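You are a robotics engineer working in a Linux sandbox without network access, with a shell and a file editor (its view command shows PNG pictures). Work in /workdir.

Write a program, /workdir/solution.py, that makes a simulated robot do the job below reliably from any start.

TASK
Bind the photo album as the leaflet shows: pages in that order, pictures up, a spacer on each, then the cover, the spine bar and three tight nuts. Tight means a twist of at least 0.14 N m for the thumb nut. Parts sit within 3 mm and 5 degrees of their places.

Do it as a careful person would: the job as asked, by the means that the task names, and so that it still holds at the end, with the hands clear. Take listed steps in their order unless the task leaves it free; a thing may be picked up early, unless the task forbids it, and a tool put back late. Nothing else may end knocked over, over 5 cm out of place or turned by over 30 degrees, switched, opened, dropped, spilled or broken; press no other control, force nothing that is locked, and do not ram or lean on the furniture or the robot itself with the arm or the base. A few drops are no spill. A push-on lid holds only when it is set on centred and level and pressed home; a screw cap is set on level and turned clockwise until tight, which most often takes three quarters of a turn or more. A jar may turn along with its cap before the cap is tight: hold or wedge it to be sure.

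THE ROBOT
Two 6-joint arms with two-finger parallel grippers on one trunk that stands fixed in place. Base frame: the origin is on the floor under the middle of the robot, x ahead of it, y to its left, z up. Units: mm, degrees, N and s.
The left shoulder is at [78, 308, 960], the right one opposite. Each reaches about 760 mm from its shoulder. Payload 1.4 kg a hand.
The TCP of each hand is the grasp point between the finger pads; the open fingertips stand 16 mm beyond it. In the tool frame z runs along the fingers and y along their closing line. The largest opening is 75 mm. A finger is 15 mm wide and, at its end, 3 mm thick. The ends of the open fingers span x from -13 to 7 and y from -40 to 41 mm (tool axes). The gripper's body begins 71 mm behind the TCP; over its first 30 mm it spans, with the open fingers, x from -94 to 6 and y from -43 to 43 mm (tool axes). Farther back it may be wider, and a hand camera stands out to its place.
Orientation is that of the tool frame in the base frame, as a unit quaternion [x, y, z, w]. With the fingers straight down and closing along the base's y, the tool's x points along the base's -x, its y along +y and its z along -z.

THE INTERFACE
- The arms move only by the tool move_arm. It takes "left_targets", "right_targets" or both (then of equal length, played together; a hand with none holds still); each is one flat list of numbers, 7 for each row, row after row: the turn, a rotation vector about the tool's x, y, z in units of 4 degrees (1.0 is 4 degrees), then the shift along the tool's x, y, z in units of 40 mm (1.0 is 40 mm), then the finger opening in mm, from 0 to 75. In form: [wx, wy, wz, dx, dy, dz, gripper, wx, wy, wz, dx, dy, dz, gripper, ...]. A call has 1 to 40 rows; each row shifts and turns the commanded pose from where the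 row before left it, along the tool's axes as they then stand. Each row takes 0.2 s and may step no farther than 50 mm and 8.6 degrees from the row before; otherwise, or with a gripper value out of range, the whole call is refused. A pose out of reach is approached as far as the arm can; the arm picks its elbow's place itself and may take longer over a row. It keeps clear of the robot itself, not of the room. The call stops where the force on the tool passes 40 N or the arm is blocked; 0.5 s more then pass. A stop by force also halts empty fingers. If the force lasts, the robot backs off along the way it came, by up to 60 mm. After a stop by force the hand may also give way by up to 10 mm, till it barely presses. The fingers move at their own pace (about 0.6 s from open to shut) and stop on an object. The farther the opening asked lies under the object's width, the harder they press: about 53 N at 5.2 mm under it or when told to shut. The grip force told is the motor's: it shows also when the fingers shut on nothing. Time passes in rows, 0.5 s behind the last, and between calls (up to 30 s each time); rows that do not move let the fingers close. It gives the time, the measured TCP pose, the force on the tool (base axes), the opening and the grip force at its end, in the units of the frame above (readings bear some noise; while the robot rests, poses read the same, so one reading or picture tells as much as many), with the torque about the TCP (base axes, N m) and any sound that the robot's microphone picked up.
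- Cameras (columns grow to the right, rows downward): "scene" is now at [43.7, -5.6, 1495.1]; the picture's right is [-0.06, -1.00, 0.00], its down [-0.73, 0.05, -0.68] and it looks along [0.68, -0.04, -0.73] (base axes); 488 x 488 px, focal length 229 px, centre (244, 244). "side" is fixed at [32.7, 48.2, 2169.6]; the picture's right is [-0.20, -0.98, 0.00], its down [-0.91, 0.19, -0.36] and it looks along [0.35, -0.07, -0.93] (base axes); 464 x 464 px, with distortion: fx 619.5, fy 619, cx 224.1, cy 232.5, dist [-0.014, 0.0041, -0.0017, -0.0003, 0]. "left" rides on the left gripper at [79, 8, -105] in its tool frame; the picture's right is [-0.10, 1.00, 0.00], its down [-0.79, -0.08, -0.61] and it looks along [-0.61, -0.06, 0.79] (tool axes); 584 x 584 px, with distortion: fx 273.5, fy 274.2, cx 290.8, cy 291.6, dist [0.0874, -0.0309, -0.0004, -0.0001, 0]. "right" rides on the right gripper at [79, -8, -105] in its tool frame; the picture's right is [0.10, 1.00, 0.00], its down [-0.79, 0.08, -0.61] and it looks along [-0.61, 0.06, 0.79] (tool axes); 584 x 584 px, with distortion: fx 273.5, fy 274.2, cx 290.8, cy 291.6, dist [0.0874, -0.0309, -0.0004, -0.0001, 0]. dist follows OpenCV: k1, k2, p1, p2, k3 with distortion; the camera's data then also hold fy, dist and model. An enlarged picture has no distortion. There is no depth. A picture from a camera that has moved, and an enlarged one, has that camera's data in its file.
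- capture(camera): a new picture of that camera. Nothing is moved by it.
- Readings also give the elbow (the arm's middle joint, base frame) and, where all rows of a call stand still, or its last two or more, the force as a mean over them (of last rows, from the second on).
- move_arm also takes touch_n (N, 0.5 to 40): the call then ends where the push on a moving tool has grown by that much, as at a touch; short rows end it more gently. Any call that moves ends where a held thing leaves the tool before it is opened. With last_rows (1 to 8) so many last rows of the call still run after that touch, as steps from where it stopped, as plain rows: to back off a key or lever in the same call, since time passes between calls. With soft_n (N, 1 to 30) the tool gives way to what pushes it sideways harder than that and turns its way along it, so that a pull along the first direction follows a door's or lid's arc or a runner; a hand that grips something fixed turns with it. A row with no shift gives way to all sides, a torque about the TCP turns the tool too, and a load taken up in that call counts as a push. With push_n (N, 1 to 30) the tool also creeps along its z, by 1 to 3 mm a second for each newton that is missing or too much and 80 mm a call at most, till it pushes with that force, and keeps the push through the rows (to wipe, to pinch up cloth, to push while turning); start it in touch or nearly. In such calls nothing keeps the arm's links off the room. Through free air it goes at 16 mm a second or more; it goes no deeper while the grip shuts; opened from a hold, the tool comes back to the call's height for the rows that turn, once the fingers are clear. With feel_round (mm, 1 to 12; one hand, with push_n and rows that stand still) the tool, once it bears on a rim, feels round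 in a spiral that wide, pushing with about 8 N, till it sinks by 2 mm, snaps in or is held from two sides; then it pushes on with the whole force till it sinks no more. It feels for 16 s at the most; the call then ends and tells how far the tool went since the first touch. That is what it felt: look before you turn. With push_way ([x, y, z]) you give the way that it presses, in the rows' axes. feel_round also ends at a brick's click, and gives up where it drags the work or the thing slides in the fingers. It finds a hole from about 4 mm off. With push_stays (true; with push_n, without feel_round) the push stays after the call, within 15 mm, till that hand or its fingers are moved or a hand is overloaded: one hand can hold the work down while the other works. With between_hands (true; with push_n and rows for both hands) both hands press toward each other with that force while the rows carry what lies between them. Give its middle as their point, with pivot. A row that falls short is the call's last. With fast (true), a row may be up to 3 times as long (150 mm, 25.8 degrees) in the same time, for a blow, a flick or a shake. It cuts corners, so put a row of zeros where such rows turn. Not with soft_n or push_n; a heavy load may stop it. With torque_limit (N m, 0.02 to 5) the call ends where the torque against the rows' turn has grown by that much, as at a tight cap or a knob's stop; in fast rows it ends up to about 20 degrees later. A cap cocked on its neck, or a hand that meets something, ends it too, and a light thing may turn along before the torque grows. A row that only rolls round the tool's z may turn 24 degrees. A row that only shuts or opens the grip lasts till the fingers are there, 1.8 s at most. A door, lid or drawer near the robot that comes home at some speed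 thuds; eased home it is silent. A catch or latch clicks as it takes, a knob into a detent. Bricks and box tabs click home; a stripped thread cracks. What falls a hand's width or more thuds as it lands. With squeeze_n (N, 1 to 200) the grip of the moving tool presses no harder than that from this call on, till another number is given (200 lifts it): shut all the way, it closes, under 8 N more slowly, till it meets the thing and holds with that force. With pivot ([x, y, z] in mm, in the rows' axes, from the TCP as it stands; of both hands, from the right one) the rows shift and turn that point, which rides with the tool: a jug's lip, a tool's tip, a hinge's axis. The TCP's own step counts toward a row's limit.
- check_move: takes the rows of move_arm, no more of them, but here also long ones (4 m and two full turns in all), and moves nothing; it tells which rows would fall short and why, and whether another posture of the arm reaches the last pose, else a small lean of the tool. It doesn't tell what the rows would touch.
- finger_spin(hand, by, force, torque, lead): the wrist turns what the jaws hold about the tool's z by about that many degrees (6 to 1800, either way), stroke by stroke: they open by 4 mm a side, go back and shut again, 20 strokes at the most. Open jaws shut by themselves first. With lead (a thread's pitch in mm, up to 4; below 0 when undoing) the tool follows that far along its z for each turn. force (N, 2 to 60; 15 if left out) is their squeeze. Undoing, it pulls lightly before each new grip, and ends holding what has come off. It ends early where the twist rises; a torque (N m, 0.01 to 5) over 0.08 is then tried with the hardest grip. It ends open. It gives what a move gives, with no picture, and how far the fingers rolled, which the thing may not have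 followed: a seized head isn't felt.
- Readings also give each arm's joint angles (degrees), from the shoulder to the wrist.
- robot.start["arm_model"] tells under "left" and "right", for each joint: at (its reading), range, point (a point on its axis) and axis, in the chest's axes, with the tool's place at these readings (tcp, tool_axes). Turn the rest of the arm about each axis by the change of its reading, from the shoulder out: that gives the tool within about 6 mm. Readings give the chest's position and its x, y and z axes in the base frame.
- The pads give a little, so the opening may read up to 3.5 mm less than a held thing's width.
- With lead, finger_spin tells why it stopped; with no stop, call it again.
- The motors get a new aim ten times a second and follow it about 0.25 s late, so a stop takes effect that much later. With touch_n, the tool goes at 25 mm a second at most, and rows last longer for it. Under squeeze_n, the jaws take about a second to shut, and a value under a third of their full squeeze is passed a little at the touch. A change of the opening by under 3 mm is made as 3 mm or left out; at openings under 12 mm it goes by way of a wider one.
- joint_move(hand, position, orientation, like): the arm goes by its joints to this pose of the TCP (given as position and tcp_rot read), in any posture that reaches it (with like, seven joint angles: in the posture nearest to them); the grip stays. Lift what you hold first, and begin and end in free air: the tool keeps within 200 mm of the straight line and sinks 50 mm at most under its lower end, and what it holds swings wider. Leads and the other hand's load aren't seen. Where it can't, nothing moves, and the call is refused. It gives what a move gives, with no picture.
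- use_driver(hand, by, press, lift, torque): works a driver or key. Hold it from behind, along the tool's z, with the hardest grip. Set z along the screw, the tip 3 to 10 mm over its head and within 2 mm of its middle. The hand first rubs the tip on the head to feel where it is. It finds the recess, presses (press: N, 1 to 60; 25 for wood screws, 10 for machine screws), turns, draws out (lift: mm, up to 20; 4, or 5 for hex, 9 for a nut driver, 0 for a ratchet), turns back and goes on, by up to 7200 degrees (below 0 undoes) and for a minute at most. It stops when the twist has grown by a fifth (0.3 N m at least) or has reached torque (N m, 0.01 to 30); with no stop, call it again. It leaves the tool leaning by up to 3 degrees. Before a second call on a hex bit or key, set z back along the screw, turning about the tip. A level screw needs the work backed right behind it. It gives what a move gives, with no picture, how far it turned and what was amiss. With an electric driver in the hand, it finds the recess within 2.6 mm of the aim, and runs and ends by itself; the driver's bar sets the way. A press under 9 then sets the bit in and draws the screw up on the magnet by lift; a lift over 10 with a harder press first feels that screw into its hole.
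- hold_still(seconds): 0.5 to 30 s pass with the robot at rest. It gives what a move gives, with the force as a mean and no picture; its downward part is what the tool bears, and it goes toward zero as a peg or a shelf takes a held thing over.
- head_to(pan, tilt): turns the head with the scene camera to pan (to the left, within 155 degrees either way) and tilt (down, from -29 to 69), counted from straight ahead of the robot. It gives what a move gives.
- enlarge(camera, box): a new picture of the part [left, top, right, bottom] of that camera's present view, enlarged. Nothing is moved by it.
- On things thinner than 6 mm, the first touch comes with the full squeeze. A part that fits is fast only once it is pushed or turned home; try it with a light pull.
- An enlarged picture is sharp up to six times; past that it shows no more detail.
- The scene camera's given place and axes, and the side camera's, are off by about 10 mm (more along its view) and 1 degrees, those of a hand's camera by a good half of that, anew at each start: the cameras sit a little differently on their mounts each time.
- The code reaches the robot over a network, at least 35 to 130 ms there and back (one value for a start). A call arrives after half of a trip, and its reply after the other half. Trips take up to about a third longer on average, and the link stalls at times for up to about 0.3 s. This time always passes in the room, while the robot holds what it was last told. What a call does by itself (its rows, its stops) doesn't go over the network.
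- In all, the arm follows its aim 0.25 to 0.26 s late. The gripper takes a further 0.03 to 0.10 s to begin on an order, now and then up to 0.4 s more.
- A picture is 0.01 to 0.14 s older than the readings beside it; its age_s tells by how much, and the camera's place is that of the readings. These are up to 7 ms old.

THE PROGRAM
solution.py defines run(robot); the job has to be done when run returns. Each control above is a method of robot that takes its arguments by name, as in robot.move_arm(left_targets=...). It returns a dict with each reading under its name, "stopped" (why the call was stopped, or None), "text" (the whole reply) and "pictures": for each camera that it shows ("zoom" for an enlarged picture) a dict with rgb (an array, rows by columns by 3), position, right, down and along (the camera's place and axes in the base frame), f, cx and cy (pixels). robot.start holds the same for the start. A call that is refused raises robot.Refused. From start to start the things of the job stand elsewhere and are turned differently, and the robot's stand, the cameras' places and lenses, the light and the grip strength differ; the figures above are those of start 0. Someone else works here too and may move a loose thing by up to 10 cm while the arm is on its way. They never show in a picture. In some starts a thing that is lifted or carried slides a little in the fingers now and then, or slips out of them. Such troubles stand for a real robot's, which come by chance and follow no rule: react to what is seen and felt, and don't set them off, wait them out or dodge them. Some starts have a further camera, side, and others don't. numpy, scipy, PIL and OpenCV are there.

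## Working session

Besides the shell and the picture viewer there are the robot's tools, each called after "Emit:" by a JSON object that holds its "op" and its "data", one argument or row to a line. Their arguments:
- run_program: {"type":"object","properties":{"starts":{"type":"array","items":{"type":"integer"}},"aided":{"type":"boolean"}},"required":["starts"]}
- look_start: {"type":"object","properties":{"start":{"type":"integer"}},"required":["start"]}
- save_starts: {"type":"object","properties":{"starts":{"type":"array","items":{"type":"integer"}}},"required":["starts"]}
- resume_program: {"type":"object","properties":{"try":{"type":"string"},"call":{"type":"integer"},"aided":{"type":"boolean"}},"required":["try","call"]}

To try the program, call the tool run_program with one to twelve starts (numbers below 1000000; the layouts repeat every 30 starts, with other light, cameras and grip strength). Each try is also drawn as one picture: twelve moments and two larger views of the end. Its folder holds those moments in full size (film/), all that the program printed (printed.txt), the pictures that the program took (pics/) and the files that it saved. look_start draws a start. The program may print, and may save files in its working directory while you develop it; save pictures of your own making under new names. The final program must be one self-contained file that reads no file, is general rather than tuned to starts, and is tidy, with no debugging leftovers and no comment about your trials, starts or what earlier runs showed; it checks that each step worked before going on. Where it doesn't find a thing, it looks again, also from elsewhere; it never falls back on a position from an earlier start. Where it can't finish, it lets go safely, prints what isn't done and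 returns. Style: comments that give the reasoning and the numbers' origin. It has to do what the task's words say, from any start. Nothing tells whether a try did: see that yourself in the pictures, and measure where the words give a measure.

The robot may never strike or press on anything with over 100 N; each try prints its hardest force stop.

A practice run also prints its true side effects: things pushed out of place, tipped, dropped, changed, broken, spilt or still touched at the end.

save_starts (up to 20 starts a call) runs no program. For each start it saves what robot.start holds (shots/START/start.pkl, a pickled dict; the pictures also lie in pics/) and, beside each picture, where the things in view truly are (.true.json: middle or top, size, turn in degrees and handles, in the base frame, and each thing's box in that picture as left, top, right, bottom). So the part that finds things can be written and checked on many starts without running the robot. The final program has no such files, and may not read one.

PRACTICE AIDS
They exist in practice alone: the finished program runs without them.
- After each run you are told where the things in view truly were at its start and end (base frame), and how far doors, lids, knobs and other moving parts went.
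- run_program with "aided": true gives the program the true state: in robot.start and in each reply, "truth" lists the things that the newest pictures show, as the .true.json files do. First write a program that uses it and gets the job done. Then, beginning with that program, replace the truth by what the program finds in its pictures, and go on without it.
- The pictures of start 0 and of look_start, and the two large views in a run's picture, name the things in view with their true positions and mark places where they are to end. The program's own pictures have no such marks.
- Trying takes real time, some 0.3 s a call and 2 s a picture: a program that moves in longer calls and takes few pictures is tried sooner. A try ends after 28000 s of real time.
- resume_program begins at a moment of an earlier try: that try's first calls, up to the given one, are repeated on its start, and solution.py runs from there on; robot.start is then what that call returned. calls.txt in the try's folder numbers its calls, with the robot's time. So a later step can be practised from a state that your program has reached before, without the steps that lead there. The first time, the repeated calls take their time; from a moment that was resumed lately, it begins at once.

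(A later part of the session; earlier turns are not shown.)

```bash
cd /workdir; cat src/a_head.py src/b_geom.py src/c_vision.py
```

```text
"""Binds the photo album."""
import functools
import itertools
from typing import NamedTuple

import cv2
import numpy as np
from scipy import ndimage
from scipy.optimize import linear_sum_assignment
from scipy.spatial.distance import cdist
from scipy.spatial.transform import Rotation


# ---------------------------------------------------------------- geometry
# Poses are 4 x 4 matrices; lengths are in mm and angles in degrees throughout.

def unit(v):
    v = np.asarray(v, float)
    return v / np.linalg.norm(v, axis=-1, keepdims=True)


def rot(v):
    return Rotation.from_rotvec(np.radians(np.asarray(v, float))).as_matrix()


def rotvec(R):
    return np.degrees(Rotation.from_matrix(R).as_rotvec())


def pose(R=None, p=(0, 0, 0)):
    T = np.eye(4)
    if R is not None:
        T[:3, :3] = R
    T[:3, 3] = p
    return T


def shift(x=0, y=0, z=0):
    return pose(p=(x, y, z))


def turn(x=0, y=0, z=0):
    return pose(rot((x, y, z)))


def inv(T):
    return pose(T[:3, :3].T, -T[:3, :3].T @ T[:3, 3])


def apply(T, X):
    return np.asarray(X, float) @ T[:3, :3].T + T[:3, 3]


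def axes(z, y):
    """The pose at the origin whose z axis is z and whose y axis is nearest to y."""
    z = unit(z)
    y = unit(y - z * (z @ np.asarray(y, float)))
    return pose(np.c_[np.cross(y, z), y, z])


def motion(x, centre):
    """The rigid motion that turns by x[:3] about a centre and then shifts by x[3:]."""
    R = rot(x[:3])
    return pose(R, centre - R @ centre + x[3:])


def offset(A, B):
    """Turn and shift, in the outer frame's axes, that lead from pose A to pose B."""
    return np.r_[rotvec(B[:3, :3] @ A[:3, :3].T), B[:3, 3] - A[:3, 3]]


def gap(A, B):
    x = offset(A, B)
    return np.linalg.norm(x[3:]), np.linalg.norm(x[:3])


def blend(A, B, s):
    return motion(s * offset(A, B), A[:3, 3]) @ A


def heading(T):
    return np.degrees(np.arctan2(T[1, 0], T[0, 0]))


# ---------------------------------------------------------------- pictures

class View:
    """One picture with its lens and the pose T that its camera is believed to have."""

    def __init__(self, picture, T):
        self.rgb = picture['rgb']
        self.f = np.array([picture['f'], picture.get('fy', picture['f'])], float)
        # The given centre counts from the picture's corner, arrays count from the first pixel's middle.
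        self.c = np.array([picture['cx'], picture['cy']], float) - 0.5
        self.dist = np.asarray(picture.get('dist', np.zeros(5)), float)
        self.size = self.rgb.shape[0]
        self.T = T
        self.screens, self.balls = [], np.zeros((0, 4))      # the things and arms that may be in the way
        # On a logarithmic scale an edge is as strong in the shade as in the light.
        self.log = np.log(cv2.GaussianBlur(self.rgb.astype(np.float32), (0, 0), 0.7) + 12)

    @property
    def eye(self):
        return self.T[:3, 3]

    def bend(self, u):
        a, b = u[..., 0], u[..., 1]
        k1, k2, p1, p2, _ = self.dist
        r2 = np.minimum(a * a + b * b, 2.5)
        k = 1 + k1 * r2 + k2 * r2 * r2
        return np.stack([a * k + 2 * p1 * a * b + p2 * (r2 + 2 * a * a),
                         b * k + p1 * (r2 + 2 * b * b) + 2 * p2 * a * b], -1)

    def px(self, X):
        x = apply(inv(self.T), X)
        return self.bend(x[..., :2] / np.maximum(x[..., 2:], 1e-3)) * self.f + self.c

    def ray(self, pixel):
        v = u = (np.asarray(pixel, float) - self.c) / self.f
        for _ in range(8):
            u = u + v - self.bend(u)
        return unit(np.concatenate([u, np.ones_like(u[..., :1])], -1) @ self.T[:3, :3].T)

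    def on_level(self, pixel, z):
        d = self.ray(pixel)
        return self.eye + d * (z - self.eye[2]) / d[..., 2:]

    def shows(self, pixel, margin=0):
        return ((pixel >= margin) & (pixel <= self.size - 1 - margin)).all(-1)

    def colours(self, X):
        return sample(self.rgb, self.px(X)).astype(np.float32)


def sample(image, pixel):
    """Bilinear values of an image at an array of pixel positions."""
    flat = np.clip(pixel, -9, 9999).astype(np.float32).reshape(-1, 2)
    rows = np.resize(flat, (-(-len(flat) // 1024), 1024, 2))
    values = cv2.remap(image, rows, None, cv2.INTER_LINEAR, borderMode=cv2.BORDER_REPLICATE)
    return values.reshape(-1, *image.shape[2:])[:len(flat)].reshape(*pixel.shape[:-1], *image.shape[2:])


class Shape:
    """A thing as the edges that a camera can see of it, and as boxes that hide what is behind."""

    def __init__(self):
        self.boxes, self.rods, self.rows = [], [], np.zeros((0, 12))

    def line(self, a, b, n1, n2=(0, 0, 0), step=2.0):
        """An edge between faces with the normals n1 and n2, or a line drawn on the face n1."""
        a, b = np.asarray(a, float), np.asarray(b, float)
        n = max(int(np.linalg.norm(b - a) / step), 1)
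        points = a + np.outer((np.arange(n) + 0.5) / n, b - a)
        rest = np.r_[unit(b - a), n1, n2]
        self.rows = np.vstack([self.rows, np.c_[points, np.tile(rest, (n, 1))]])
        return self

    def ring(self, x, y, z, radius, n=16, lower=False):
        """A circle on a level face, or the lower rim of a cylinder, of which only the near half shows."""
        a = np.arange(n) * 2 * np.pi / n
        out = np.c_[np.cos(a), np.sin(a), np.zeros(n)]
        face = out if lower else np.tile([0, 0, 1.0], (n, 1))
        self.rows = np.vstack([self.rows, np.c_[(x, y, z) + radius * out, np.cross([0, 0, 1], out), face, 0 * out]])
        return self

    def box(self, *spans, edges=True):
        spans = np.array(spans, float)
        self.boxes.append(spans)
        for k, i, j in itertools.product(range(3 * edges), (0, 1), (0, 1)):
            a, b = (k + 1) % 3, (k + 2) % 3
            ends = np.zeros((2, 3))
            ends[:, k], ends[:, a], ends[:, b] = spans[k], spans[a, i], spans[b, j]
            self.line(*ends, np.eye(3)[a] * (2 * i - 1), np.eye(3)[b] * (2 * j - 1))
        return self

    def rod(self, x, y, low, high, radius):
        self.rods.append((x, y, low, high, radius))
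        return self

    @functools.cache
    def skin(self):
        """Points along the edges of the boxes, at most 20 mm apart."""
        points = []
        for spans in self.boxes:
            grid = np.array(list(itertools.product(*(np.linspace(a, b, int((b - a) / 20) + 2) for a, b in spans))))
            points.append(grid[(grid[..., None] == spans).any(2).sum(1) > 1])
        return np.vstack(points)

    def edges(self, T, eye):
        """Points and directions of the edges that face an eye, with the thing at pose T."""
        eye = apply(inv(T), eye)
        P, D, N1, N2 = np.split(self.rows, 4, axis=1)
        sight = unit(eye - P)
        # An edge between two visible faces of one colour is too faint to be of use.
        facing = ((sight * N1).sum(1) > 0.02) != ((sight * N2).sum(1) > 0.02)
        P, D = [P[facing]], [D[facing]]
        for x, y, low, high, radius in self.rods:
            side = radius * unit([eye[1] - y, x - eye[0], 0])
            axis = np.array([[x, y, z] for z in np.arange(low + 0.75, high, 1.5)])
            P += [axis + side, axis - side]
            D += [np.tile([0, 0, 1.0], (2 * len(axis), 1))]
        return apply(T, np.vstack(P)), np.vstack(D) @ T[:3, :3].T


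def hidden(points, eye, things, balls):
    """Which points lie behind a box of one of the things (shape, pose) or a ball (x, y, z, radius)."""
    behind = np.zeros(len(points), bool)
    for shape, T in things:
        P = apply(inv(T), points)
        D = apply(inv(T), eye) - P + 1e-9
        for spans in shape.boxes:
            # The boxes are shrunk a little, so that they don't hide their own edges.
            t0, t1 = (spans[:, 0] + 0.3 - P) / D, (spans[:, 1] - 0.3 - P) / D
            near, far = np.minimum(t0, t1).max(1), np.maximum(t0, t1).min(1)
            behind |= (near < far) & (far > 0) & (near < 1)
    centres = balls[:, :3] - eye
    depth = unit(points - eye) @ centres.T
    pierced = (centres ** 2).sum(1) - depth ** 2 < balls[:, 3] ** 2
    between = (depth > 30) & (depth < np.linalg.norm(points - eye, axis=1)[:, None])
    return behind | (pierced & between).any(1)


def outline(view, things):
    """The edge points and directions of the things that a view should show."""
    P, D = map(np.vstack, zip(*(shape.edges(T, view.eye) for shape, T in things)))
    keep = view.shows(view.px(P), 4) & ((P - view.eye) @ view.T[:3, 2] > 20)
    P, D = P[keep], D[keep]
    # One point to a cell of 4 pixels, or far and crowded edges would outvote the near ones.
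    keep = np.unique(view.px(P) // 4 @ (1, 1000), return_index=True)[1]
    P, D = P[keep], D[keep]
    keep = ~hidden(P, view.eye, [*things, *view.screens], view.balls)
    return P[keep], D[keep]


def probe(view, P, D, centre, spread):
    """Looks for edges along the normals of the predicted ones, as far as the pose is uncertain.

    Gives, for each point, how it moves along its normal with the six numbers of a motion about
    `centre`, and the offsets and weights of the edges found. The unit is the error to be expected
    of one edge point: 0.6 pixels for the picture and 0.15 mm for the model."""
    u = view.px(P)
    along = unit(view.px(P + 0.1 * D) - u + 1e-9)
    normal = along[:, ::-1] * (1, -1)
    J = np.stack([((view.px(apply(motion(0.05 * e, centre), P)) - u) * normal).sum(1) / 0.05 for e in np.eye(6)], 1)
    reach = int(np.clip(2.5 * np.percentile(np.linalg.norm(J @ spread, axis=1), 75) + 3, 4, 70))
    step = 0.5 if reach <= 10 else 1.0
    at = np.arange(-reach - 1, reach + 1.01, step)
    grid = u[:, None] + at[:, None] * normal[:, None]
    profile = sum(sample(view.log, grid + k * along[:, None]) for k in (-1.5, 0, 1.5)) / 3
    slope = np.linalg.norm(np.gradient(profile, step, axis=1), axis=2) * view.shows(grid, 1)
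    a, b, c = slope[:, :-2], slope[:, 1:-1], slope[:, 2:]
    peak = np.where((b > a) & (b >= c) & (a > 0) & (c > 0), b, 0)
    where = at[1:-1] + step * 0.5 * (a - c) / np.minimum(a - 2 * b + c, -1e-9)
    best = np.argsort(-peak, axis=1)[:, :8]
    # Grain gives slopes of about 0.02 a pixel, a clear edge 0.1 and more.
    peak = np.maximum(np.take_along_axis(peak, best, 1) - 0.025, 0)
    where = np.take_along_axis(where, best, 1) * (peak > 0)
    error = np.hypot(0.6, 0.15 * view.f[0] / np.linalg.norm(P - view.eye, axis=1))[:, None]
    return J / error, where / error, peak / (peak + 0.05)


def settle(J, where, weight, x, pull, widths):
    """Draws the motion x to the edges near it, with a kernel that narrows; pull(x) is the prior."""
    for width in widths:
        near = weight * np.exp(-0.5 * ((where - (J @ x)[:, None]) / width) ** 2)
        share = near * weight
        share /= share.sum(1, keepdims=True) + 1e-9
        trust = near.max(1)
        # Neighbouring points err together: about eight of them count as one measurement.
        H = (J.T * trust) @ J / (8 * width ** 2)
        x = np.linalg.solve(H + pull[0], (J.T * trust) @ (share * where).sum(1) / (8 * width ** 2) + pull[0] @ pull[1])
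    return x, trust, H


class Fit(NamedTuple):
    move: np.ndarray      # the rigid motion that brings the things onto their edges
    quality: float        # the share of the predicted edge points that were found, 0 to 1
    qualities: list       # the same for each view
    spread: np.ndarray    # the covariance of the motion's six numbers


def doubt(degrees, mm):
    """The covariance of a pose that is right within about so many degrees and millimetres."""
    return np.diag(np.r_[np.broadcast_to(degrees, 3), np.broadcast_to(mm, 3)] ** 2.0)


def align(views, things, centre, spread, rounds=1):
    """Moves things as one rigid body onto the edges in the views; spread is the doubt about centre."""
    prior, root = np.linalg.inv(spread), np.linalg.cholesky(spread)
    random = np.random.default_rng(0)
    move, centre = np.eye(4), np.asarray(centre, float)
    for scale in [0.6 ** k for k in range(rounds)] + [0.15, 0]:
        moved, middle = [(shape, move @ T) for shape, T in things], apply(move, centre)
        outlines = [outline(view, moved) for view in views]
        if sum(len(P) for P, _ in outlines) < 12:
            return Fit(move, 0.0, [0.0] * len(views), spread)
        probes = [probe(view, P, D, middle, scale * root) for view, (P, D) in zip(views, outlines) if len(P)]
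        J, where, weight = map(np.vstack, zip(*probes))
        pull = prior, offset(move @ shift(*centre), shift(*centre))
        width = max(scale * np.median(np.linalg.norm(J @ root, axis=1)) / 4, 1.5)
        starts = [np.zeros(6)]
        if scale > 0.15:
            # Repeated edges make false minima: try many motions and follow up the best of them.
            trials = random.normal(size=(4000, 6)) @ root.T * scale
            some = random.permutation(len(J))[:300]
            grid = np.arange(-40, 41) * width / 2
            table = (weight[some, :, None] * np.exp(-0.5 * ((where[some, :, None] - grid) / width) ** 2)).max(1)
            cell = np.clip(np.rint(trials @ J[some].T * 2 / width).astype(int) + 40, 0, 80)
            starts += list(trials[np.argsort(-table[np.arange(len(some)), cell].sum(1))[:20]])
        widths = np.r_[np.geomspace(width, 1.0, 10), 1.0, 1.0]
        x, trust, H = max((settle(J, where, weight, x, pull, widths) for x in starts),
                          key=lambda r: r[1].sum() - 2 * (r[0] - pull[1]) @ prior @ (r[0] - pull[1]))
        move = motion(x, middle) @ move
    parts = np.split(trust, np.cumsum([len(P) for P, _ in outlines])[:-1])
    return Fit(move, trust.mean(), [p.sum() / max(len(p), 12) for p in parts], np.linalg.inv(H + prior))


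def presence(views, things):
    """The share of the things' edge points that the views show just where they are predicted."""
    found = []
    for view in views:
        P, D = outline(view, things)
        if len(P):
            _, where, weight = probe(view, P, D, P[0], np.zeros((6, 6)))
            found += list((weight * np.exp(-0.5 * where ** 2)).max(1))
    return sum(found) / max(len(found), 12)


def carry(views, move):
    """Corrects the pose of a camera's views; the arms, which are seen from it, go along."""
    for view in views:
        view.T = move @ view.T
        view.balls = np.c_[apply(move, view.balls[:, :3]), view.balls[:, 3]]


def level_map(views, z, low, high, pitch):
    """The views redrawn as one map of the level z; rows run along x and columns along y."""
    x, y = (np.arange(a, b, pitch) for a, b in zip(low, high))
    X = np.stack([*np.meshgrid(x, y, indexing='ij'), np.full((len(x), len(y)), z)], -1)
    image, inside = np.zeros(X.shape, np.float32), np.zeros(X.shape[:2], bool)
    for view in views:
        u = view.px(X)
        shown = view.shows(u) & ((X - view.eye) @ view.T[:3, 2] > 20)
        image[shown] = sample(view.log, u)[shown]
        inside |= shown
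    return image, inside


def search(views, shape, z, low, high, headings, pitch=2.0):
    """Where a flat pattern of lines along x and y best fits the level z: (score, pose), best first."""
    image, inside = level_map(views, z, low, high, pitch)
    image = cv2.GaussianBlur(image, (0, 0), 1.0)
    inside = cv2.erode(inside.astype(np.uint8), np.ones((7, 7), np.uint8))
    slopes = np.stack(np.gradient(image, axis=(0, 1)), -1) * inside[..., None, None]
    half = int(np.linalg.norm(shape.rows[:, :2], axis=1).max() / pitch) + 1
    scores = np.zeros((len(headings), *inside.shape), np.float32)
    for score, angle in zip(scores, headings):
        R = rot((0, 0, angle))[:2, :2].astype(np.float32)
        strength = np.linalg.norm(slopes @ R, axis=2)
        for k in (0, 1):
            edge = np.maximum(strength[..., k] - strength[..., 1 - k], 0)
            cells = np.rint(shape.rows[abs(shape.rows[:, 3 + k]) < 0.1, :2] @ R.T / pitch).astype(int) + half
            kernel = np.zeros((2 * half + 1,) * 2, np.float32)
            np.add.at(kernel, tuple(cells.T), 1 / len(shape.rows))
            score += cv2.filter2D(edge / (edge + 0.06), -1, kernel, borderType=cv2.BORDER_CONSTANT)
    best = scores.max(0)
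    peaks = np.argwhere((best == ndimage.maximum_filter(best, 5)) & (best > 0.6 * best.max()))
    found = [(best[i, j], shift(low[0] + i * pitch, low[1] + j * pitch, z) @ turn(z=headings[scores[:, i, j].argmax()]))
             for i, j in peaks]
    return sorted(found, key=lambda item: -item[0])
```

```bash
cd /workdir; cat src/d_things.py src/e_arm.py
```

```text
# ---------------------------------------------------------------- the things
# A part's frame has its origin under its middle hole, z up as in the finished album and x toward
# the spine. The jig's frame, at the foot of its middle post, is the world's. All sizes were
# measured in pictures taken from many sides.

X_AXIS, Y_AXIS, UP = np.eye(3)
POSTS = np.array([[0, -58.0, 0], [0, 0, 0], [0, 58.0, 0]])
TIP = 50.0            # height of the posts
TABLE = -40.0         # the jig holds the album's back 40 mm over the table
RAILS = -25.0         # top of the rails on which the strips lie
PAGE_TOPS = 108.0     # fore-edges of the pages that stand in their rack
SLOT_PITCH = 34.0


def jig_shape():
    """The wooden frame, the album's back in it, and the posts."""
    shape = Shape().box((-129, 20.5), (-94.5, 94.5), (-4.5, 0), edges=False)
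    shape.box((-99, 20.5), (-94.5, 94.5), (TABLE, -1), edges=False)
    shape.line((20.6, -93, -0.35), (20.6, 93, -0.35), UP, X_AXIS)
    shape.line((11.5, -84, -0.3), (11.5, 84, -0.3), UP)
    shape.line((-128.8, -70, -4.4), (-128.8, 70, -4.4), -X_AXIS)
    for s in (-1, 1):
        shape.box((-136.8, -99), sorted((s * 72.8, s * 94.5)), (TABLE, -1), edges=False)
        shape.line((-135, s * 94.65, -0.35), (19, s * 94.65, -0.35), UP, s * Y_AXIS)
        shape.line((-128, s * 85.5, -0.1), (10, s * 85.5, -0.1), UP)
        shape.line((-135, s * 94.8, -39), (19, s * 94.8, -39), s * Y_AXIS)
        shape.line((20, s * 94.6, -38), (20, s * 94.6, -2), s * Y_AXIS, X_AXIS)
        shape.line((-136.8, s * 94.3, -38), (-136.8, s * 94.3, -2), s * Y_AXIS, -X_AXIS)
        shape.line((-136.6, s * 72.8, -38), (-136.6, s * 72.8, -7), -s * Y_AXIS, -X_AXIS)
        shape.line((-136.8, s * 74, -39.2), (-136.8, s * 93, -39.2), -X_AXIS)
    for _, y, _ in POSTS:
        shape.rod(0, y, 0, TIP - 3, 2.5).box((-2, 2), (y - 2, y + 2), (0, TIP), edges=False)
    return shape


def part_shape(spine, leaf=0):
    """A strip with three holes, `spine` thick, with or without a leaf `leaf` thick on it."""
    shape = Shape().box((-129 if leaf else -11, 11), (-85, 85), (0, spine))
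    if leaf > spine:
        shape.box((-129, -11.5), (-85, 85), (0, leaf), edges=False)
        shape.line((-129, -85, leaf), (-129, 85, leaf), UP, -X_AXIS)
        for s in (-1, 1):
            shape.line((-129, s * 85, leaf), (-11.5, s * 85, leaf), UP, s * Y_AXIS)
    for _, y, _ in POSTS:
        shape.ring(0, y, spine, 3.0)
    return shape


def nut_shape():
    """A knurled head on a narrower collar."""
    shape = Shape().box((-7, 7), (-7, 7), (0, 14), edges=False).rod(0, 0, 4, 13, 10.15)
    shape.ring(0, 0, 14, 9.7, n=48).ring(0, 0, 14, 3.8, n=20)
    return shape.ring(0, 0, 4, 10, n=48, lower=True)


def leaflet_shape():
    """A board with a grid of four by three panels; x runs to the reader's right and y up."""
    shape = Shape().box((-210, 210), (0, 300), (-4, 0))
    for x in np.linspace(-201.5, 201.5, 5):
        shape.line((x, 8, 0), (x, 270, 0), UP, step=4)
    for y in np.linspace(8, 270, 4):
        shape.line((-201.5, y, 0), (201.5, y, 0), UP, step=4)
    return shape


def flat_pattern(*rectangles):
    shape = Shape()
    for (x0, x1), (y0, y1) in rectangles:
        corners = [(x0, y0, 0), (x1, y0, 0), (x1, y1, 0), (x0, y1, 0)]
        for a, b in zip(corners, corners[1:] + corners[:1]):
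            shape.line(a, b, UP)
    return shape


JIG, LEAFLET, NUT = jig_shape(), leaflet_shape(), nut_shape()
PROPPED = turn(y=30.6) @ axes(-X_AXIS, UP)      # the leaflet leans back
PANELS = np.array([(x, y, 0) for y in (183, 95.5, 8) for x in (-201.5, -100.75, 0, 100.75)])      # lower left corners
SPACER, BAR, PAGE, COVER = part_shape(3), part_shape(6), part_shape(2, 5), part_shape(5, 5)
# The page rack's frame lies on the level of the pages' tops; its dividers end 80 mm lower.
PAGE_RACK = Shape().box((-100, 100), (-125, 125), (-148, -80), edges=False)
STANDING = shift(0, -2.5, -129) @ axes(Y_AXIS, -X_AXIS)
STRIP_RACK = Shape().box((-48, 48), (-150, 150), (TABLE, RAILS - 9), edges=False)
TABLE_TOP = Shape().box((-450, 450), (-900, 900), (TABLE - 40, TABLE), edges=False)
TRUNK = Shape().box((-200, 150), (-450, 450), (0, 845), edges=False).box((-60, 80), (-50, 50), (845, 1350), edges=False)


class Part:
    def __init__(self, name, shape, T):
        self.name, self.shape, self.T = name, shape, T
        self.in_hand = self.colour = None

    @property
    def thickness(self):
        return self.shape.boxes[0][2, 1]

    @property
    def thing(self):
        return self.shape, self.T

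    @property
    def middle(self):
        return apply(self.T, self.shape.boxes[0].mean(1))


# ---------------------------------------------------------------- the arms

class Trouble(Exception):
    """A step that could not be done."""


JOINTS = [0, 1, 3, 4, 5, 6]      # the third of the seven readings belongs to no joint


PLATE_EDGE = 155, 850            # x and z of the upper front edge of the plate that bears the arms
PARKED = np.array([-45.0, 5, 105, 78, 90, -45])      # joint angles that hold a hand high and aside


def leaning(angle):
    """The hand pointing down, and by an angle ahead along x, with its fingers closing along y."""
    return turn(y=-angle) @ axes(-UP, Y_AXIS)


class Chain:
    """The nominal kinematics of one arm, in the base frame."""

    def __init__(self, model, chest):
        self.at = np.array(model['at'])[JOINTS]
        self.low, self.high = np.array(model['range'], float)[JOINTS].T
        self.low[2] = 20      # the elbow is straight at 14 degrees and must not come near it
        self.points = apply(chest, np.array(model['point'])[JOINTS])
        self.axes = unit(np.array(model['axis'])[JOINTS]) @ chest[:3, :3].T
        self.tool = chest @ pose(Rotation.from_matrix(np.transpose(model['tool_axes'])).as_matrix(), model['tcp'])

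    def links(self, q):
        """The tool's pose, and a point and the axis of each joint."""
        R, p, points, directions = np.eye(3), np.zeros(3), [], []
        for step, point, axis in zip(rot(self.axes * (q - self.at)[:, None]), self.points, self.axes):
            points.append(R @ point + p)
            directions.append(R @ axis)
            R = R @ step
            p = points[-1] - R @ point
        return pose(R, p) @ self.tool, np.array(points), np.array(directions)

    def solve(self, T, q):
        """Joint angles near q that give the pose T, whatever their limits; None if there are none."""
        scale = np.array([3.0, 3, 3, 1, 1, 1])
        for _ in range(40):
            tool, points, directions = self.links(q)
            error = offset(tool, T) * scale
            if abs(error).max() < 0.02:
                return q
            J = twists(directions, points, tool[:3, 3]) * scale[:, None]
            step = np.linalg.solve(J.T @ J + 0.01 * np.eye(6), J.T @ error)
            q = q + step * min(1, 20 / abs(step).max())
        return None


def twists(directions, points, at):
    """How a pose at a place turns and shifts for one degree about each of these axes (columns)."""
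    return np.vstack([directions.T, np.radians(np.cross(directions, at - points)).T])


def finger_shape(opening):
    """The outline of the fingers as their own camera sees it, in the tool frame."""
    shape = Shape()
    for s in (-1, 1):
        for a, b, normal in (((5.0, 3.7, 11.6), (5.8, 7.3, -11.9), X_AXIS),
                             ((8.2, 6.7, -16.3), (9.6, 17.2, -43.5), X_AXIS),
                             ((6.7, 0.5, 13.2), (6.6, 2.5, 13.3), X_AXIS),
                             ((4.2, 0.25, 16.2), (-2.9, 0.2, 16.1), -s * Y_AXIS),
                             ((-9.2, -0.2, 13.2), (-51.7, 2.3, -35.5), -s * Y_AXIS)):
            shape.line(*((np.add(end, (0, opening / 2, 0)) * (1, s, 1)) for end in (a, b)), normal, step=0.7)
    return shape


@functools.lru_cache
def hand_balls(opening):
    """The hand as balls (x, y, z, radius) in the tool frame."""
    balls = []
    # Each finger is a wedge: at the depth z it reaches from x = far to 7 and is 2 r thick.
    for z, far, r in ((14, -7, 2), (10, -11, 2.2), (5, -16, 2.6), (0, -20, 3), (-6, -26, 3.5), (-13, -33, 4),
                      (-21, -42, 5.5), (-31, -55, 7.5), (-44, -80, 11), (-60, -94, 16)):
        for x in np.linspace(far + r, 7 - r, int((7 - far) / (1.6 * r)) + 1):
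            balls += [(x, s * (opening / 2 + r), z, r) for s in (-1, 1)]
    balls += [(x, y, -84, 20) for x in np.linspace(-76, -12, 4) for y in np.linspace(-27, 27, 3)]      # the body
    balls += [(-44, 0, z, 36) for z in (-120, -145, -170)]                                            # its motor
    balls += [(x, 0, -125, 12) for x in range(0, 80, 18)] + [(86, 0, -114, 24)]                       # the camera
    return np.array(balls)


class Arm:
    """One arm, moved in the world's frame by a model of where its hand truly is.

    The readings are the motors'; the hand lies some millimetres and degrees from them. The model
    has 28 numbers, which a Kalman filter learns from what the hand's camera sees: the pose of the
    arm's base (6), the joints' zeros (6), their sag under the hand's weight (3), the play of the
    first joint (1), the camera's seat (6), and a rest (6) that is forgotten as the hand travels."""

    BASE, ZEROS, SAG, PLAY, SEAT, REST = slice(0, 6), slice(6, 12), slice(12, 15), 15, slice(16, 22), slice(22, 28)
    # Means and spreads as found by fitting the model to several arms; the fourth joint errs most.
    MEAN = np.r_[np.zeros(6), 0, 0.5, 0, 2.0, 0, 0, 0, 0.5, 0.5, 0.12, np.zeros(12)]
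    SPREAD = np.r_[1, 1, 1.2, 15, 12, 10, 0.7, 1, 1, 2.2, 1.7, 1, 0.3, 0.4, 0.4, 0.04,
                   0.4, 0.4, 0.4, 1, 1, 1, 0.15, 0.15, 0.15, 0.7, 0.7, 0.7]
    # How far (degrees) each joint stays behind its aim by friction; the first one's play is included.
    SLACK = np.array([0.25, 0.25, 0.3, 0.3, 0.2, 0.15])

    def __init__(self, robot, side):
        start = robot.start
        self.robot, self.side, self.sign = robot, side, 1 if side == 'left' else -1
        self.chain = Chain(start['arm_model'][side], pose(np.transpose(start['chest axes']), start['chest position']))
        self.base = np.eye(4)
        self.state, self.spread = self.MEAN.copy(), np.diag(self.SPREAD ** 2)
        self.sense, self.trim, self.lag = np.zeros(6), np.zeros(6), 0.0
        self.grip, self.held = 75.0, None
        self.q = np.array(start[side + '_joint angles'])[JOINTS]
        self.read(start)
        self.aim, self.goal = self.reading, self.q
        self.mount = inv(self.reading) @ camera_pose(start['pictures'][side])

    # ---- the model

    def read(self, reply):
        self.reply = reply
        self.reading = pose(Rotation.from_quat(reply[self.side + '_tcp_rot']).as_matrix(), reply[self.side + '_position'])
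        self.opening = reply[self.side + '_opening']
        self.force = np.array(reply[self.side + '_contact_force'])
        self.torque = np.array(reply[self.side + '_torque'])
        angles = np.array(reply[self.side + '_joint angles'])[JOINTS]
        # The TCP's position is read more finely than the angles of the three large joints.
        tool, points, directions = self.chain.links(angles)
        J = twists(directions, points, tool[:3, 3]) / np.array([0.1, 0.1, 0.1, 0.2, 0.2, 0.2])[:, None]
        error = offset(tool, self.reading) / np.array([0.1, 0.1, 0.1, 0.2, 0.2, 0.2])
        self.arrive(angles + np.linalg.solve(J.T @ J + np.eye(6) / 0.06 ** 2, J.T @ error))

    def arrive(self, q):
        """Takes note that the motors have come to the angles q."""
        self.lag = np.clip(self.lag + (q[0] - self.q[0]) / max(self.state[self.PLAY], 0.03), -1, 1)
        keep = np.ones(28)
        keep[self.REST] = np.exp(-abs(q - self.q).max() / 12)
        self.state = self.state * keep
        self.spread = self.spread * np.outer(keep, keep) + np.diag((1 - keep ** 2) * self.SPREAD ** 2)
        self.q = q
        self.carry_load()

    def carry_load(self):
        if self.held:
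            self.held.T = self.hand @ self.held.in_hand

    def loads(self, q):
        """The lever (100 mm) of the hand's weight about the second, fourth and fifth joint, as columns."""
        tool, points, directions = self.chain.links(q)
        lever = -np.cross(directions, apply(tool, (-25, 0, -85)) - points)[:, 2] / 100
        return np.diag(lever - (0, 4, 0, 0, 0, 0))[:, [1, 3, 4]]

    def bends(self, q):
        return self.state[self.ZEROS] + self.loads(q) @ self.state[self.SAG]

    def mounted(self):
        """The pose of the nominal arm's base in the world, and that of the hand on its tool."""
        seat = self.state[self.SEAT]
        return self.base @ motion(self.state[self.BASE], self.chain.points[0]), pose(rot(seat[:3]), seat[3:])

    def links(self, q):
        base, seat = self.mounted()
        tool, points, directions = self.chain.links(q + self.bends(q))
        hand = base @ tool @ seat
        return motion(self.state[self.REST], hand[:3, 3]) @ hand, apply(base, points), directions @ base[:3, :3].T

    @property
    def angles(self):
        """The joint angles now, with the first joint's play taken out."""
        return self.q - np.eye(6)[0] * self.lag * self.state[self.PLAY]

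    @property
    def hand(self):
        return self.links(self.angles)[0]

    def solve(self, T, seed=None):
        """The joint angles that bring the hand to the world pose T, or None."""
        seed = self.goal if seed is None else np.asarray(seed, float)
        base, seat = self.mounted()
        q = self.chain.solve(inv(base) @ inv(motion(self.state[self.REST], T[:3, 3])) @ T @ inv(seat), seed)
        return None if q is None else q - self.bends(q - self.bends(q))

    def posture(self, T):
        """The joint angles for a world pose that keep farthest from the joints' limits."""
        seeds = [0, 50, 80, 20, 90, 0], [50, 60, 110, -60, 140, 90], [50, 60, 110, -60, 40, -90]
        return max((self.solve(T, seed) for seed in (self.goal, *seeds)), key=self.margin)

    def margin(self, q):
        """How far the arm is from the nearest of its limits, in degrees or in steps of 2 mm."""
        if q is None:
            return -99.0
        # The robot keeps its wrist, the hand's motor and the camera this far off its base plate.
        tool, points, _ = self.chain.links(q)
        places = np.vstack([points[3], apply(tool, [(-44, 0, -167), (86, 0, -114), (-94, 0, -75)])])
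        room = np.linalg.norm(np.maximum(places[:, ::2] - PLATE_EDGE, 0), axis=1) - (63, 48, 36, 42)
        return min(*(q - self.chain.low), *(self.chain.high - q), *(room / 2))

    def sensitivity(self):
        """How the hand's pose changes with each number of the model."""
        hand, points, directions = self.links(self.angles)
        at, R, B = hand[:3, 3], hand[:3, :3], self.base[:3, :3]
        J = twists(directions, points, at)
        return np.hstack([twists(B.T, points[:1], at), np.vstack([0 * B, B]), J, J @ self.loads(self.q),
                          -self.lag * J[:, :1], np.kron(np.eye(2), R), np.eye(6)])

    def doubt(self):
        J = self.sensitivity()
        return J @ self.spread @ J.T + doubt(0.05, 0.2)

    def learn(self, hand, spread):
        """Takes in that the hand was seen at this pose, with this doubt left."""
        before = self.doubt()
        gain = self.spread @ self.sensitivity().T @ np.linalg.inv(before)
        for _ in range(3):
            self.state = self.state + gain @ offset(self.hand, hand)
        after = np.linalg.inv(np.linalg.inv(before) + np.linalg.inv(spread + doubt(0.03, 0.1)))
        self.spread = self.spread - gain @ (before - after) @ gain.T
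        self.carry_load()

    def balls(self, q=None, opening=None, seen_by_own=False):
        """The hand and the arm as balls in the world; the hand's camera doesn't hide its own view."""
        hand, points, directions = self.links(self.angles if q is None else q)
        own = hand_balls(round(self.opening if opening is None else opening))
        own = own[own[:, 0] < 10] if seen_by_own else own
        arm = np.vstack([np.linspace(points[1], points[2], 5), np.linspace(points[2], points[3], 7),
                         points[4], points[4] + 0.7 * (points[4] - apply(hand, (-44, 0, -167)))])
        return np.vstack([np.c_[apply(hand, own[:, :3]), own[:, 3]], np.c_[arm, np.full(len(arm), 44.0)]])

    # ---- moving

    def follow(self, path, grip=None, pace=1.0, **options):
        """Moves through a list of joint angles; gives the reason of an early stop, or None.

        Each aim lies ahead of its goal by the joint's slack, on the side toward which it moves."""
        self.grip = self.grip if grip is None else float(grip)
        aims, last = [self.aim], self.goal
        for q in path:
            self.sense = np.clip(self.sense + (q - last) / 0.1, -1, 1)
            self.trim = self.trim * np.exp(-abs(q - last).max() / 25)
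            lead = self.trim + self.sense * self.SLACK
            n, longest = 0, 1.0
            while longest >= 1:      # rows of at most 30 mm and 8 degrees
                n = int(n * longest) + 1
                poses = [self.chain.links(last + (q - last) * (i + 1) / n + lead)[0] for i in range(n)]
                longest = max(max(np.divide(gap(a, b), (30, 8))) for a, b in zip(aims[-1:] + poses, poses)) / pace
            aims += poses
            last = q
        self.goal = last
        for k in range(1, len(aims), 40):
            steps = [inv(a) @ b for a, b in zip(aims[k - 1:k + 39], aims[k:k + 40])]
            rows = [float(v) for D in steps for v in (*rotvec(D[:3, :3]) / 4, *D[:3, 3] / 40, self.grip)]
            reply = self.robot.move_arm(**{self.side + '_targets': rows}, **options)
            if len(path) > 1 and not reply['stopped']:
                self.arrive(path[-2])
            self.read(reply)
            if reply['stopped']:
                log('STOPPED', self.side, reply['stopped'], self.force)  # dev
                self.aim, self.goal = self.reading, self.angles
                self.sense, self.trim = np.zeros(6), np.zeros(6)
                return reply['stopped']
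        self.aim = aims[-1]
        return None

    def trace(self, poses, seed=None):
        """The joint angles along a list of world poses, or None where the arm cannot follow them."""
        path = [self.goal if seed is None else seed]
        for T in poses:
            path.append(self.solve(T, path[-1]))
            if self.margin(path[-1]) < 0:
                return None
        return path[1:]

    def line(self, *corners, step=15.0, spin=5.0, **options):
        """Moves the hand along straight lines through these poses, at most `step` mm and `spin` degrees a row."""
        poses = []
        for A, B in itertools.pairwise([self.links(self.goal)[0], *corners]):
            n = int(max(np.divide(gap(A, B), (step, spin)))) + 1
            poses += [blend(A, B, (i + 1) / n) for i in range(n)]
        path = self.trace(poses)
        if path is None:
            raise Trouble(f'the {self.side} arm cannot reach far enough')
        return self.follow(path, **options)

    def rebase(self):
        """Lets the next move count from where the arm has come to, not from where it was sent."""
        self.trim = np.clip(self.trim + self.goal - self.angles, -1.2, 1.2)
        self.goal = self.angles

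    def home_in(self, T, points=((0, 0, 0),), within=0.8, tries=5):
        """Corrects the hand by its readings until these points of it are that near their places."""
        for _ in range(tries):
            if np.linalg.norm(apply(self.hand, points) - apply(T, points), axis=1).max() < within:
                break
            self.rebase()
            self.line(T)

    def refresh(self):
        """Reads the arm anew: it creeps a little after each move."""
        self.read(self.robot.hold_still(seconds=0.5))

    def take(self, part):
        self.held, part.in_hand = part, inv(self.hand) @ part.T

    def set_grip(self, opening, **options):
        self.follow([self.goal], grip=opening, **options)


def camera_pose(picture):
    R = np.transpose([picture['right'], picture['down'], picture['along']])
    return pose(Rotation.from_matrix(R).as_matrix(), picture['position'])
```

```bash
cd /workdir; cat src/f_bench.py src/g_survey.py
```

```text
# ---------------------------------------------------------------- the bench

class Camera:
    def __init__(self, robot, name):
        self.robot, self.name = robot, name
        self.lens = View(robot.start['pictures'][name], np.eye(4))

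    def view(self, T, points=None, margin=15.0):
        """A new picture from the pose T; with points, enlarged to show them and `margin` mm around."""
        if points is None:
            return View(self.robot.capture(camera=self.name)['pictures'][self.name], T)
        size, points = self.lens.size, apply(inv(T), np.atleast_2d(points))
        pad = (margin * self.lens.f[0] / np.linalg.norm(points, axis=1))[:, None]
        u = self.lens.px(points)
        low, high = np.clip((u - pad).min(0), 0, size), np.clip((u + pad).max(0), 0, size)
        half = max((high - low).max() / 2, size / 14)
        middle = np.clip((low + high) / 2, half, size - half)
        box = [float(v) for v in (*(middle - half), *(middle + half))]
        return View(self.robot.enlarge(camera=self.name, box=box)['pictures']['zoom'], T)


class Bench:
    """The robot and all that it knows of the things before it."""

    def __init__(self, robot):
        self.robot = robot
        self.left, self.right = self.arms = Arm(robot, 'left'), Arm(robot, 'right')
        self.cameras = {name: Camera(robot, name) for name in ('scene', 'left', 'right')}
        self.head = np.eye(4)      # the scene camera's pose; the head keeps still between surveys
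        self.fixtures = {}         # what stays where it is, by name
        self.parts = []            # what is to be moved
        self.stack = []            # the parts that are on the posts, from the bottom up

    def other(self, arm):
        return self.right if arm is self.left else self.left

    @property
    def height(self):
        """The top of the stack at the posts."""
        return sum(part.thickness for part in self.stack)

    def things(self, but=()):
        return [part.thing for part in (*self.fixtures.values(), *self.parts) if part not in but]

    # ---- looking

    def look(self, arm=None, points=None, margin=15.0):
        """A view of an arm's camera, or of the scene camera, that knows what may be in its way."""
        if arm:
            arm.refresh()
            view = self.cameras[arm.side].view(arm.hand @ arm.mount, points, margin)
        else:
            view = self.cameras['scene'].view(self.head, points, margin)
        view.screens = self.things()
        view.balls = np.vstack([one.balls(seen_by_own=one is arm) for one in self.arms])
        return view

    def fix(self, arm, view):
        """Learns from the jig in a view of the arm's camera where the hand truly is."""
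        hand, spread = arm.hand, arm.doubt()
        fit = align([view], [self.fixtures['jig'].thing], hand[:3, 3], spread, rounds=1 + 2 * (spread[0, 0] > 1))
        log('  fix', arm.side, round(fit.quality, 2), offset(hand, inv(fit.move) @ hand), np.diag(fit.spread) ** .5)  # dev
        dump('fix', view, [(JIG, fit.move)])  # dev
        if fit.quality > 0.4:
            arm.learn(inv(fit.move) @ hand, fit.spread)
            carry([view], arm.hand @ inv(hand))
            view.screens = self.things()
        return fit.quality > 0.4

    def locate(self, views, parts, spread, centre=None, rounds=1):
        """Corrects the poses of parts, as one rigid body, if the views show them; gives the fit's quality."""
        for view in views:
            view.screens = self.things(but=parts)
        centre = np.mean([part.middle for part in parts], 0) if centre is None else centre
        fit = align(views, [part.thing for part in parts], centre, spread, rounds)
        log('  locate', parts[0].name, np.array(fit.qualities), offset(shift(*centre), fit.move @ shift(*centre)), np.diag(fit.spread) ** .5)  # dev
        for view in views: dump('loc', view, [(p.shape, fit.move @ p.T) for p in parts])  # dev
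        if fit.quality > 0.4:
            for part in parts:
                part.T = fit.move @ part.T
            for arm in self.arms:
                if arm.held in parts:
                    arm.take(arm.held)
        return fit.quality

    # ---- moving

    def surroundings(self, arm, but=()):
        """Gives a function that tells how far the arm, at given joint angles, keeps from everything."""
        boxes = [(inv(T), spans) for shape, T in self.things([arm.held, *but]) for spans in shape.boxes]
        frames, spans = map(np.array, zip(*boxes))
        other = self.other(arm).balls()
        load = apply(arm.held.in_hand, arm.held.shape.skin()) if arm.held not in (None, *but) else np.zeros((0, 3))

        def clearance(q, opening=None):
            balls = np.vstack([arm.balls(q, opening), np.c_[apply(arm.links(q)[0], load), np.ones(len(load))]])
            P = balls[:, :3] @ frames[:, :3, :3].transpose(0, 2, 1) + frames[:, None, :3, 3]
            outside = np.maximum(spans[:, None, :, 0] - P, P - spans[:, None, :, 1])
            to_boxes = np.linalg.norm(np.maximum(outside, 0), axis=2) + np.minimum(outside.max(2), 0)
            to_arm = cdist(other[:, :3], balls[:, :3]) - other[:, 3:] - 10
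            return (np.minimum(to_boxes.min(0), to_arm.min(0)) - balls[:, 3]).min()

        return clearance

    def route(self, arm, goal):
        """A short path of joint angles to a goal that keeps 25 mm from everything, except near its ends."""
        clearance = self.surroundings(arm)
        ends = [(q, clearance(q)) for q in (arm.goal, goal)]

        def distance(a, b):      # roughly how far any point of the hand travels, in mm
            return np.linalg.norm((a - b) * (9, 9, 7, 4, 4, 2.5))

        def spare(q):
            return clearance(q) - min(25, *(c - 1 + 0.1 * distance(q, end) for end, c in ends))

        def free(a, b):
            s = 0.0
            while s < 1:
                room = spare(a + s * (b - a))
                if room < 0:
                    return False
                s += max(room, 8) / max(distance(a, b), 1)
            return True

        random = np.random.default_rng(0)
        low, high = arm.chain.low + 4, arm.chain.high - 4
        paths = [[arm.goal, goal]]
        for _ in range(1500):
            shares = np.sort(random.uniform(size=random.integers(1, 3)))
            vias = [arm.goal + s * (goal - arm.goal) + random.normal(size=6) * random.uniform(3, 30) for s in shares]
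            paths.append([arm.goal, *np.clip(vias, low, high), goal])
        for path in sorted(paths, key=lambda path: sum(map(distance, path, path[1:]))):
            if all(spare(q) > 0 for q in path[1:-1]) and all(map(free, path, path[1:])):
                return path[1:]
        raise Trouble(f'the {arm.side} arm finds no free way')

    def travel(self, arm, goal, **options):
        """Brings the hand round all things to a pose, or the arm to given joint angles."""
        goal = arm.posture(goal) if np.ndim(goal) == 2 else np.asarray(goal, float)
        if arm.margin(goal) < 0:
            raise Trouble(f'the {arm.side} arm cannot reach far enough')
        if arm.follow(self.route(arm, goal), **options):
            raise Trouble(f'the {arm.side} arm was stopped on its way')

    def park(self, arm):
        """Takes an arm out of the scene camera's view of the table."""
        self.travel(arm, PARKED)


# ---------------------------------------------------------------- the survey

def find_jig(bench, pan, tilt):
    """Turns the head and founds the world's frame on the jig; gives the views of the table, or None."""
    bench.robot.head_to(pan=pan, tilt=tilt)
    camera, claimed = bench.cameras['scene'], camera_pose(bench.robot.capture(camera='scene')['pictures']['scene'])
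    tiles = [camera.view(claimed, (430, y, 750), 250) for y in (-340, 40, 420)]
    pattern = flat_pattern(((-130, 11.5), (-85.5, 85.5)), ((-137, 20.6), (-94.6, 94.6)))
    # The jig's top is sought on several levels round that of a work table, 780 mm over the floor.
    found = [search(tiles, pattern, z, (250, -350), (750, 350), np.arange(-20, 21, 2.0))[0] for z in range(740, 821, 20)]
    head = inv(max(found, key=lambda item: item[0])[1]) @ claimed
    view = camera.view(head, JIG.skin())
    fit = align([view], [(JIG, np.eye(4))], (-60, 0, 0), doubt(1.2, (12, 6, 15)), rounds=2)
    log('jig', [round(float(f[0]), 2) for f in found], round(fit.quality, 2))  # dev
    if fit.quality < 0.55:
        return None
    bench.head = inv(fit.move) @ head
    carry(tiles, bench.head @ inv(claimed))
    # The robot stands level as the jig does; only the camera's claimed place and heading are used.
    base = pose(p=bench.head[:3, 3]) @ turn(z=heading(bench.head @ inv(claimed))) @ pose(p=-claimed[:3, 3])
    for arm in bench.arms:
        arm.base = base
    bench.fixtures = {name: Part(name, shape, T) for name, shape, T in (
        ('jig', JIG, np.eye(4)), ('table', TABLE_TOP, np.eye(4)), ('trunk', TRUNK, base))}
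    return tiles


def tint(view, points):
    """The mean colour of a view at these points, on a logarithmic scale."""
    return np.median(sample(view.log, view.px(points)), axis=0)


def find_strips(bench, tiles):
    """The six spacers and the spine bar on their rails, or None."""
    def pierced(T):      # the gaps between the strips have their outline too, but no holes
        view = max(tiles, key=lambda view: -abs(view.px(T[:3, 3]) - view.size / 2).max())
        holes = apply(T, POSTS)
        return np.linalg.norm(tint(view, holes) - tint(view, np.vstack([holes + d * T[:3, 1] for d in (-8, 8)])))

    found = search(tiles, flat_pattern(((-11, 11), (-85, 85))), RAILS + 3, (-300, 100), (150, 650), np.arange(-120, -59, 2.0))
    poses = []
    for _, T in sorted(found[:30], key=lambda item: -item[0] * min(pierced(item[1]), 0.5)):
        if len(poses) < 7 and all(gap(T, other)[0] > 30 for other in poses):
            poses.append(T)
    strips = [Part('spacer', SPACER, T @ shift(z=-3)) for T in sorted(poses, key=lambda T: T[1, 3])]
    view = bench.look(points=np.vstack([apply(strip.T, SPACER.skin()) for strip in strips]))
    # Brass is far poorer in blue than the spacers' card.
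    bar = max(strips, key=lambda strip: tint(view, apply(strip.T, POSTS / 2 + (5, 0, 3))) @ (1, 0, -1))
    bar.name, bar.shape = 'spine bar', BAR
    if len(strips) < 7 or min(bench.locate([view], [strip], doubt((0.1, 0.1, 1), (2, 2, 0.2))) for strip in strips) < 0.4:
        return None
    middle = np.mean([strip.middle for strip in strips], 0)
    bench.fixtures['rails'] = Part('rails', STRIP_RACK, shift(*middle[:2]) @ turn(z=heading(bar.T) + 90))
    return strips


def find_sheets(bench, tiles):
    """The seven sheets that stand in their rack, each with the colour of its upper edge, or None."""
    slots = [shift(y=k * SLOT_PITCH) for k in range(-3, 4)]
    comb = flat_pattern(*[((-85, 85), (slot[1, 3] - 2.5, slot[1, 3] + 2.5)) for slot in slots])
    found = search(tiles, comb, PAGE_TOPS, (-300, -600), (150, -100), np.arange(-30, 31, 2.0))
    view = bench.look(points=apply(found[0][1], PAGE_RACK.skin() * (1, 1.3, 1) + (0, 0, 50)), margin=40)
    # The comb fits nearly as well one slot aside, but then one of its sheets is not there.
    racks = []
    for _, T in found[:3]:
        bench.parts = [Part('page', PAGE, T @ slot @ STANDING) for slot in slots]
        bench.locate([view], bench.parts, doubt((0.3, 0.3, 1), (3, 3, 0.5)))
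        qualities = [bench.locate([view], [sheet], doubt((1, 0.1, 0.3), (1, 1, 0.2))) for sheet in bench.parts]
        racks.append((min(qualities), T, bench.parts))
    quality, rack, sheets = max(racks, key=lambda item: item[0])
    if quality < 0.35:
        return None
    bench.fixtures['rack'] = Part('rack', PAGE_RACK, rack)
    for sheet in sheets:
        sheet.colour = tint(view, apply(sheet.T, np.linspace((-126, -80, 5), (-126, 80, 5), 40)))
    cover = min(sheets, key=lambda sheet: sheet.colour.mean())
    cover.name, cover.shape = 'cover', COVER
    log([(s.name, s.colour) for s in sheets])  # dev
    dump('rack', view, [s.thing for s in sheets])  # dev
    return sheets


def read_leaflet(bench, pages):
    """The pages in the order of the leaflet's steps, or None."""
    def on_panels(*points):
        return PANELS[:, None] + np.c_[points, np.zeros(len(points))]

    drawn, blank = on_panels((25, 40), (50, 48), (75, 38), (50, 22)), on_panels((5, 55), (8, 10), (95, 10), (96, 60))
    view = bench.look(points=[(x, y, z) for x, z in ((40, TABLE), (380, 230)) for y in (-380, 380)], margin=0)
    light = cv2.GaussianBlur(view.log.mean(2), (0, 0), 1.5)
    # The leaflet stands where each of its twelve drawings is darker than the paper round it.
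    places = np.array(list(itertools.product(range(30, 300, 6), range(-250, 251, 6), [TABLE + 2])))
    found = []
    for angle in range(-30, 31, 2):
        dark, bright = (sample(light, view.px(apply(turn(z=angle) @ PROPPED, points) + places[:, None, None]))
                        for points in (drawn, blank))
        score = np.tanh(3 * (bright.min(2) - dark.mean(2))).mean(1)
        found.append((score.max(), shift(*places[score.argmax()]) @ turn(z=angle) @ PROPPED))
    score, T = max(found, key=lambda item: item[0])
    leaflet = bench.fixtures['leaflet'] = Part('leaflet', LEAFLET, T)
    view = bench.look(points=apply(T, LEAFLET.skin()))
    if score < 0.5 or bench.locate([view], [leaflet], doubt((0.2, 0.5, 1.5), (4, 4, 0.5)), rounds=2) < 0.4:
        return None
    # Steps 2 to 7 each add a page, whose colour shows left and right of its photo.
    rims = on_panels(*np.linspace((17.5, 38), (25, 49.5), 8), *np.linspace((75, 33), (82, 44), 8))
    printed = [tint(view, apply(leaflet.T, rims[k])) - tint(view, apply(leaflet.T, blank[k])) for k in range(1, 7)]

    def hues(colours):      # free of brightness and of the light's own colour
        colours = np.array(colours) - np.mean(colours, axis=0)
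        colours -= colours.mean(1, keepdims=True)
        return colours / colours.std()

    misfit = cdist(hues(printed), hues([page.colour for page in pages]))
    steps, order = linear_sum_assignment(misfit ** 2)
    log('leaflet', round(score, 2), leaflet.T[:3, 3], round(heading(leaflet.T)) + 90, order, misfit[steps, order], np.sort(misfit, 1)[:, 1])  # dev
    return [pages[k] for k in order] if misfit[steps, order].max() < 1 else None


def survey(bench):
    """Finds the jig and the parts, and gives these in the order in which they go on the posts."""
    for arm in bench.arms:
        arm.follow([PARKED])
    for pan, tilt in ((0, 55), (12, 48), (-12, 60)):
        bench.parts = []
        tiles = find_jig(bench, pan, tilt)
        strips = tiles and find_strips(bench, tiles)
        sheets = strips and find_sheets(bench, tiles)
        pages = sheets and read_leaflet(bench, [sheet for sheet in sheets if sheet.shape is PAGE])
        if pages:
            bench.parts = strips + sheets
            spacers = [strip for strip in strips if strip.shape is SPACER]
            last = [part for shape in (COVER, BAR) for part in bench.parts if part.shape is shape]
            return [*itertools.chain(*zip(pages, spacers)), *last]
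    raise Trouble('the jig, the parts or the leaflet cannot be made out')


def calibrate(bench, arm):
    """Measures how the camera sits on the hand, and begins to learn the arm's errors on the jig."""
    fingers, seats = finger_shape(arm.opening), []
    for k, (lean, swing, at) in enumerate(((25, 10, (-130, 30, 170)), (35, 60, (-60, 110, 130)), (40, 25, (-150, 40, 110)))):
        bench.travel(arm, shift(at[0], at[1] * arm.sign, at[2]) @ turn(z=-swing * arm.sign) @ leaning(lean))
        view = bench.look(arm, apply(arm.hand, (0, 0, -10)), margin=55)
        view.T, view.screens, view.balls = arm.mount, [], view.balls[:0]
        seats.append(view)
        if k == 0:
            fit = align(seats, [(fingers, np.eye(4))], arm.mount[:3, 3], doubt(0.6, 6), rounds=2)
            log('mount', arm.side, round(fit.quality, 2), offset(arm.mount, inv(fit.move) @ arm.mount))  # dev
            dump('fingers', view, [(fingers, fit.move)])  # dev
            arm.mount = inv(fit.move) @ arm.mount
        bench.fix(arm, bench.look(arm, JIG.skin(), margin=50 if k == 0 else 20))
```

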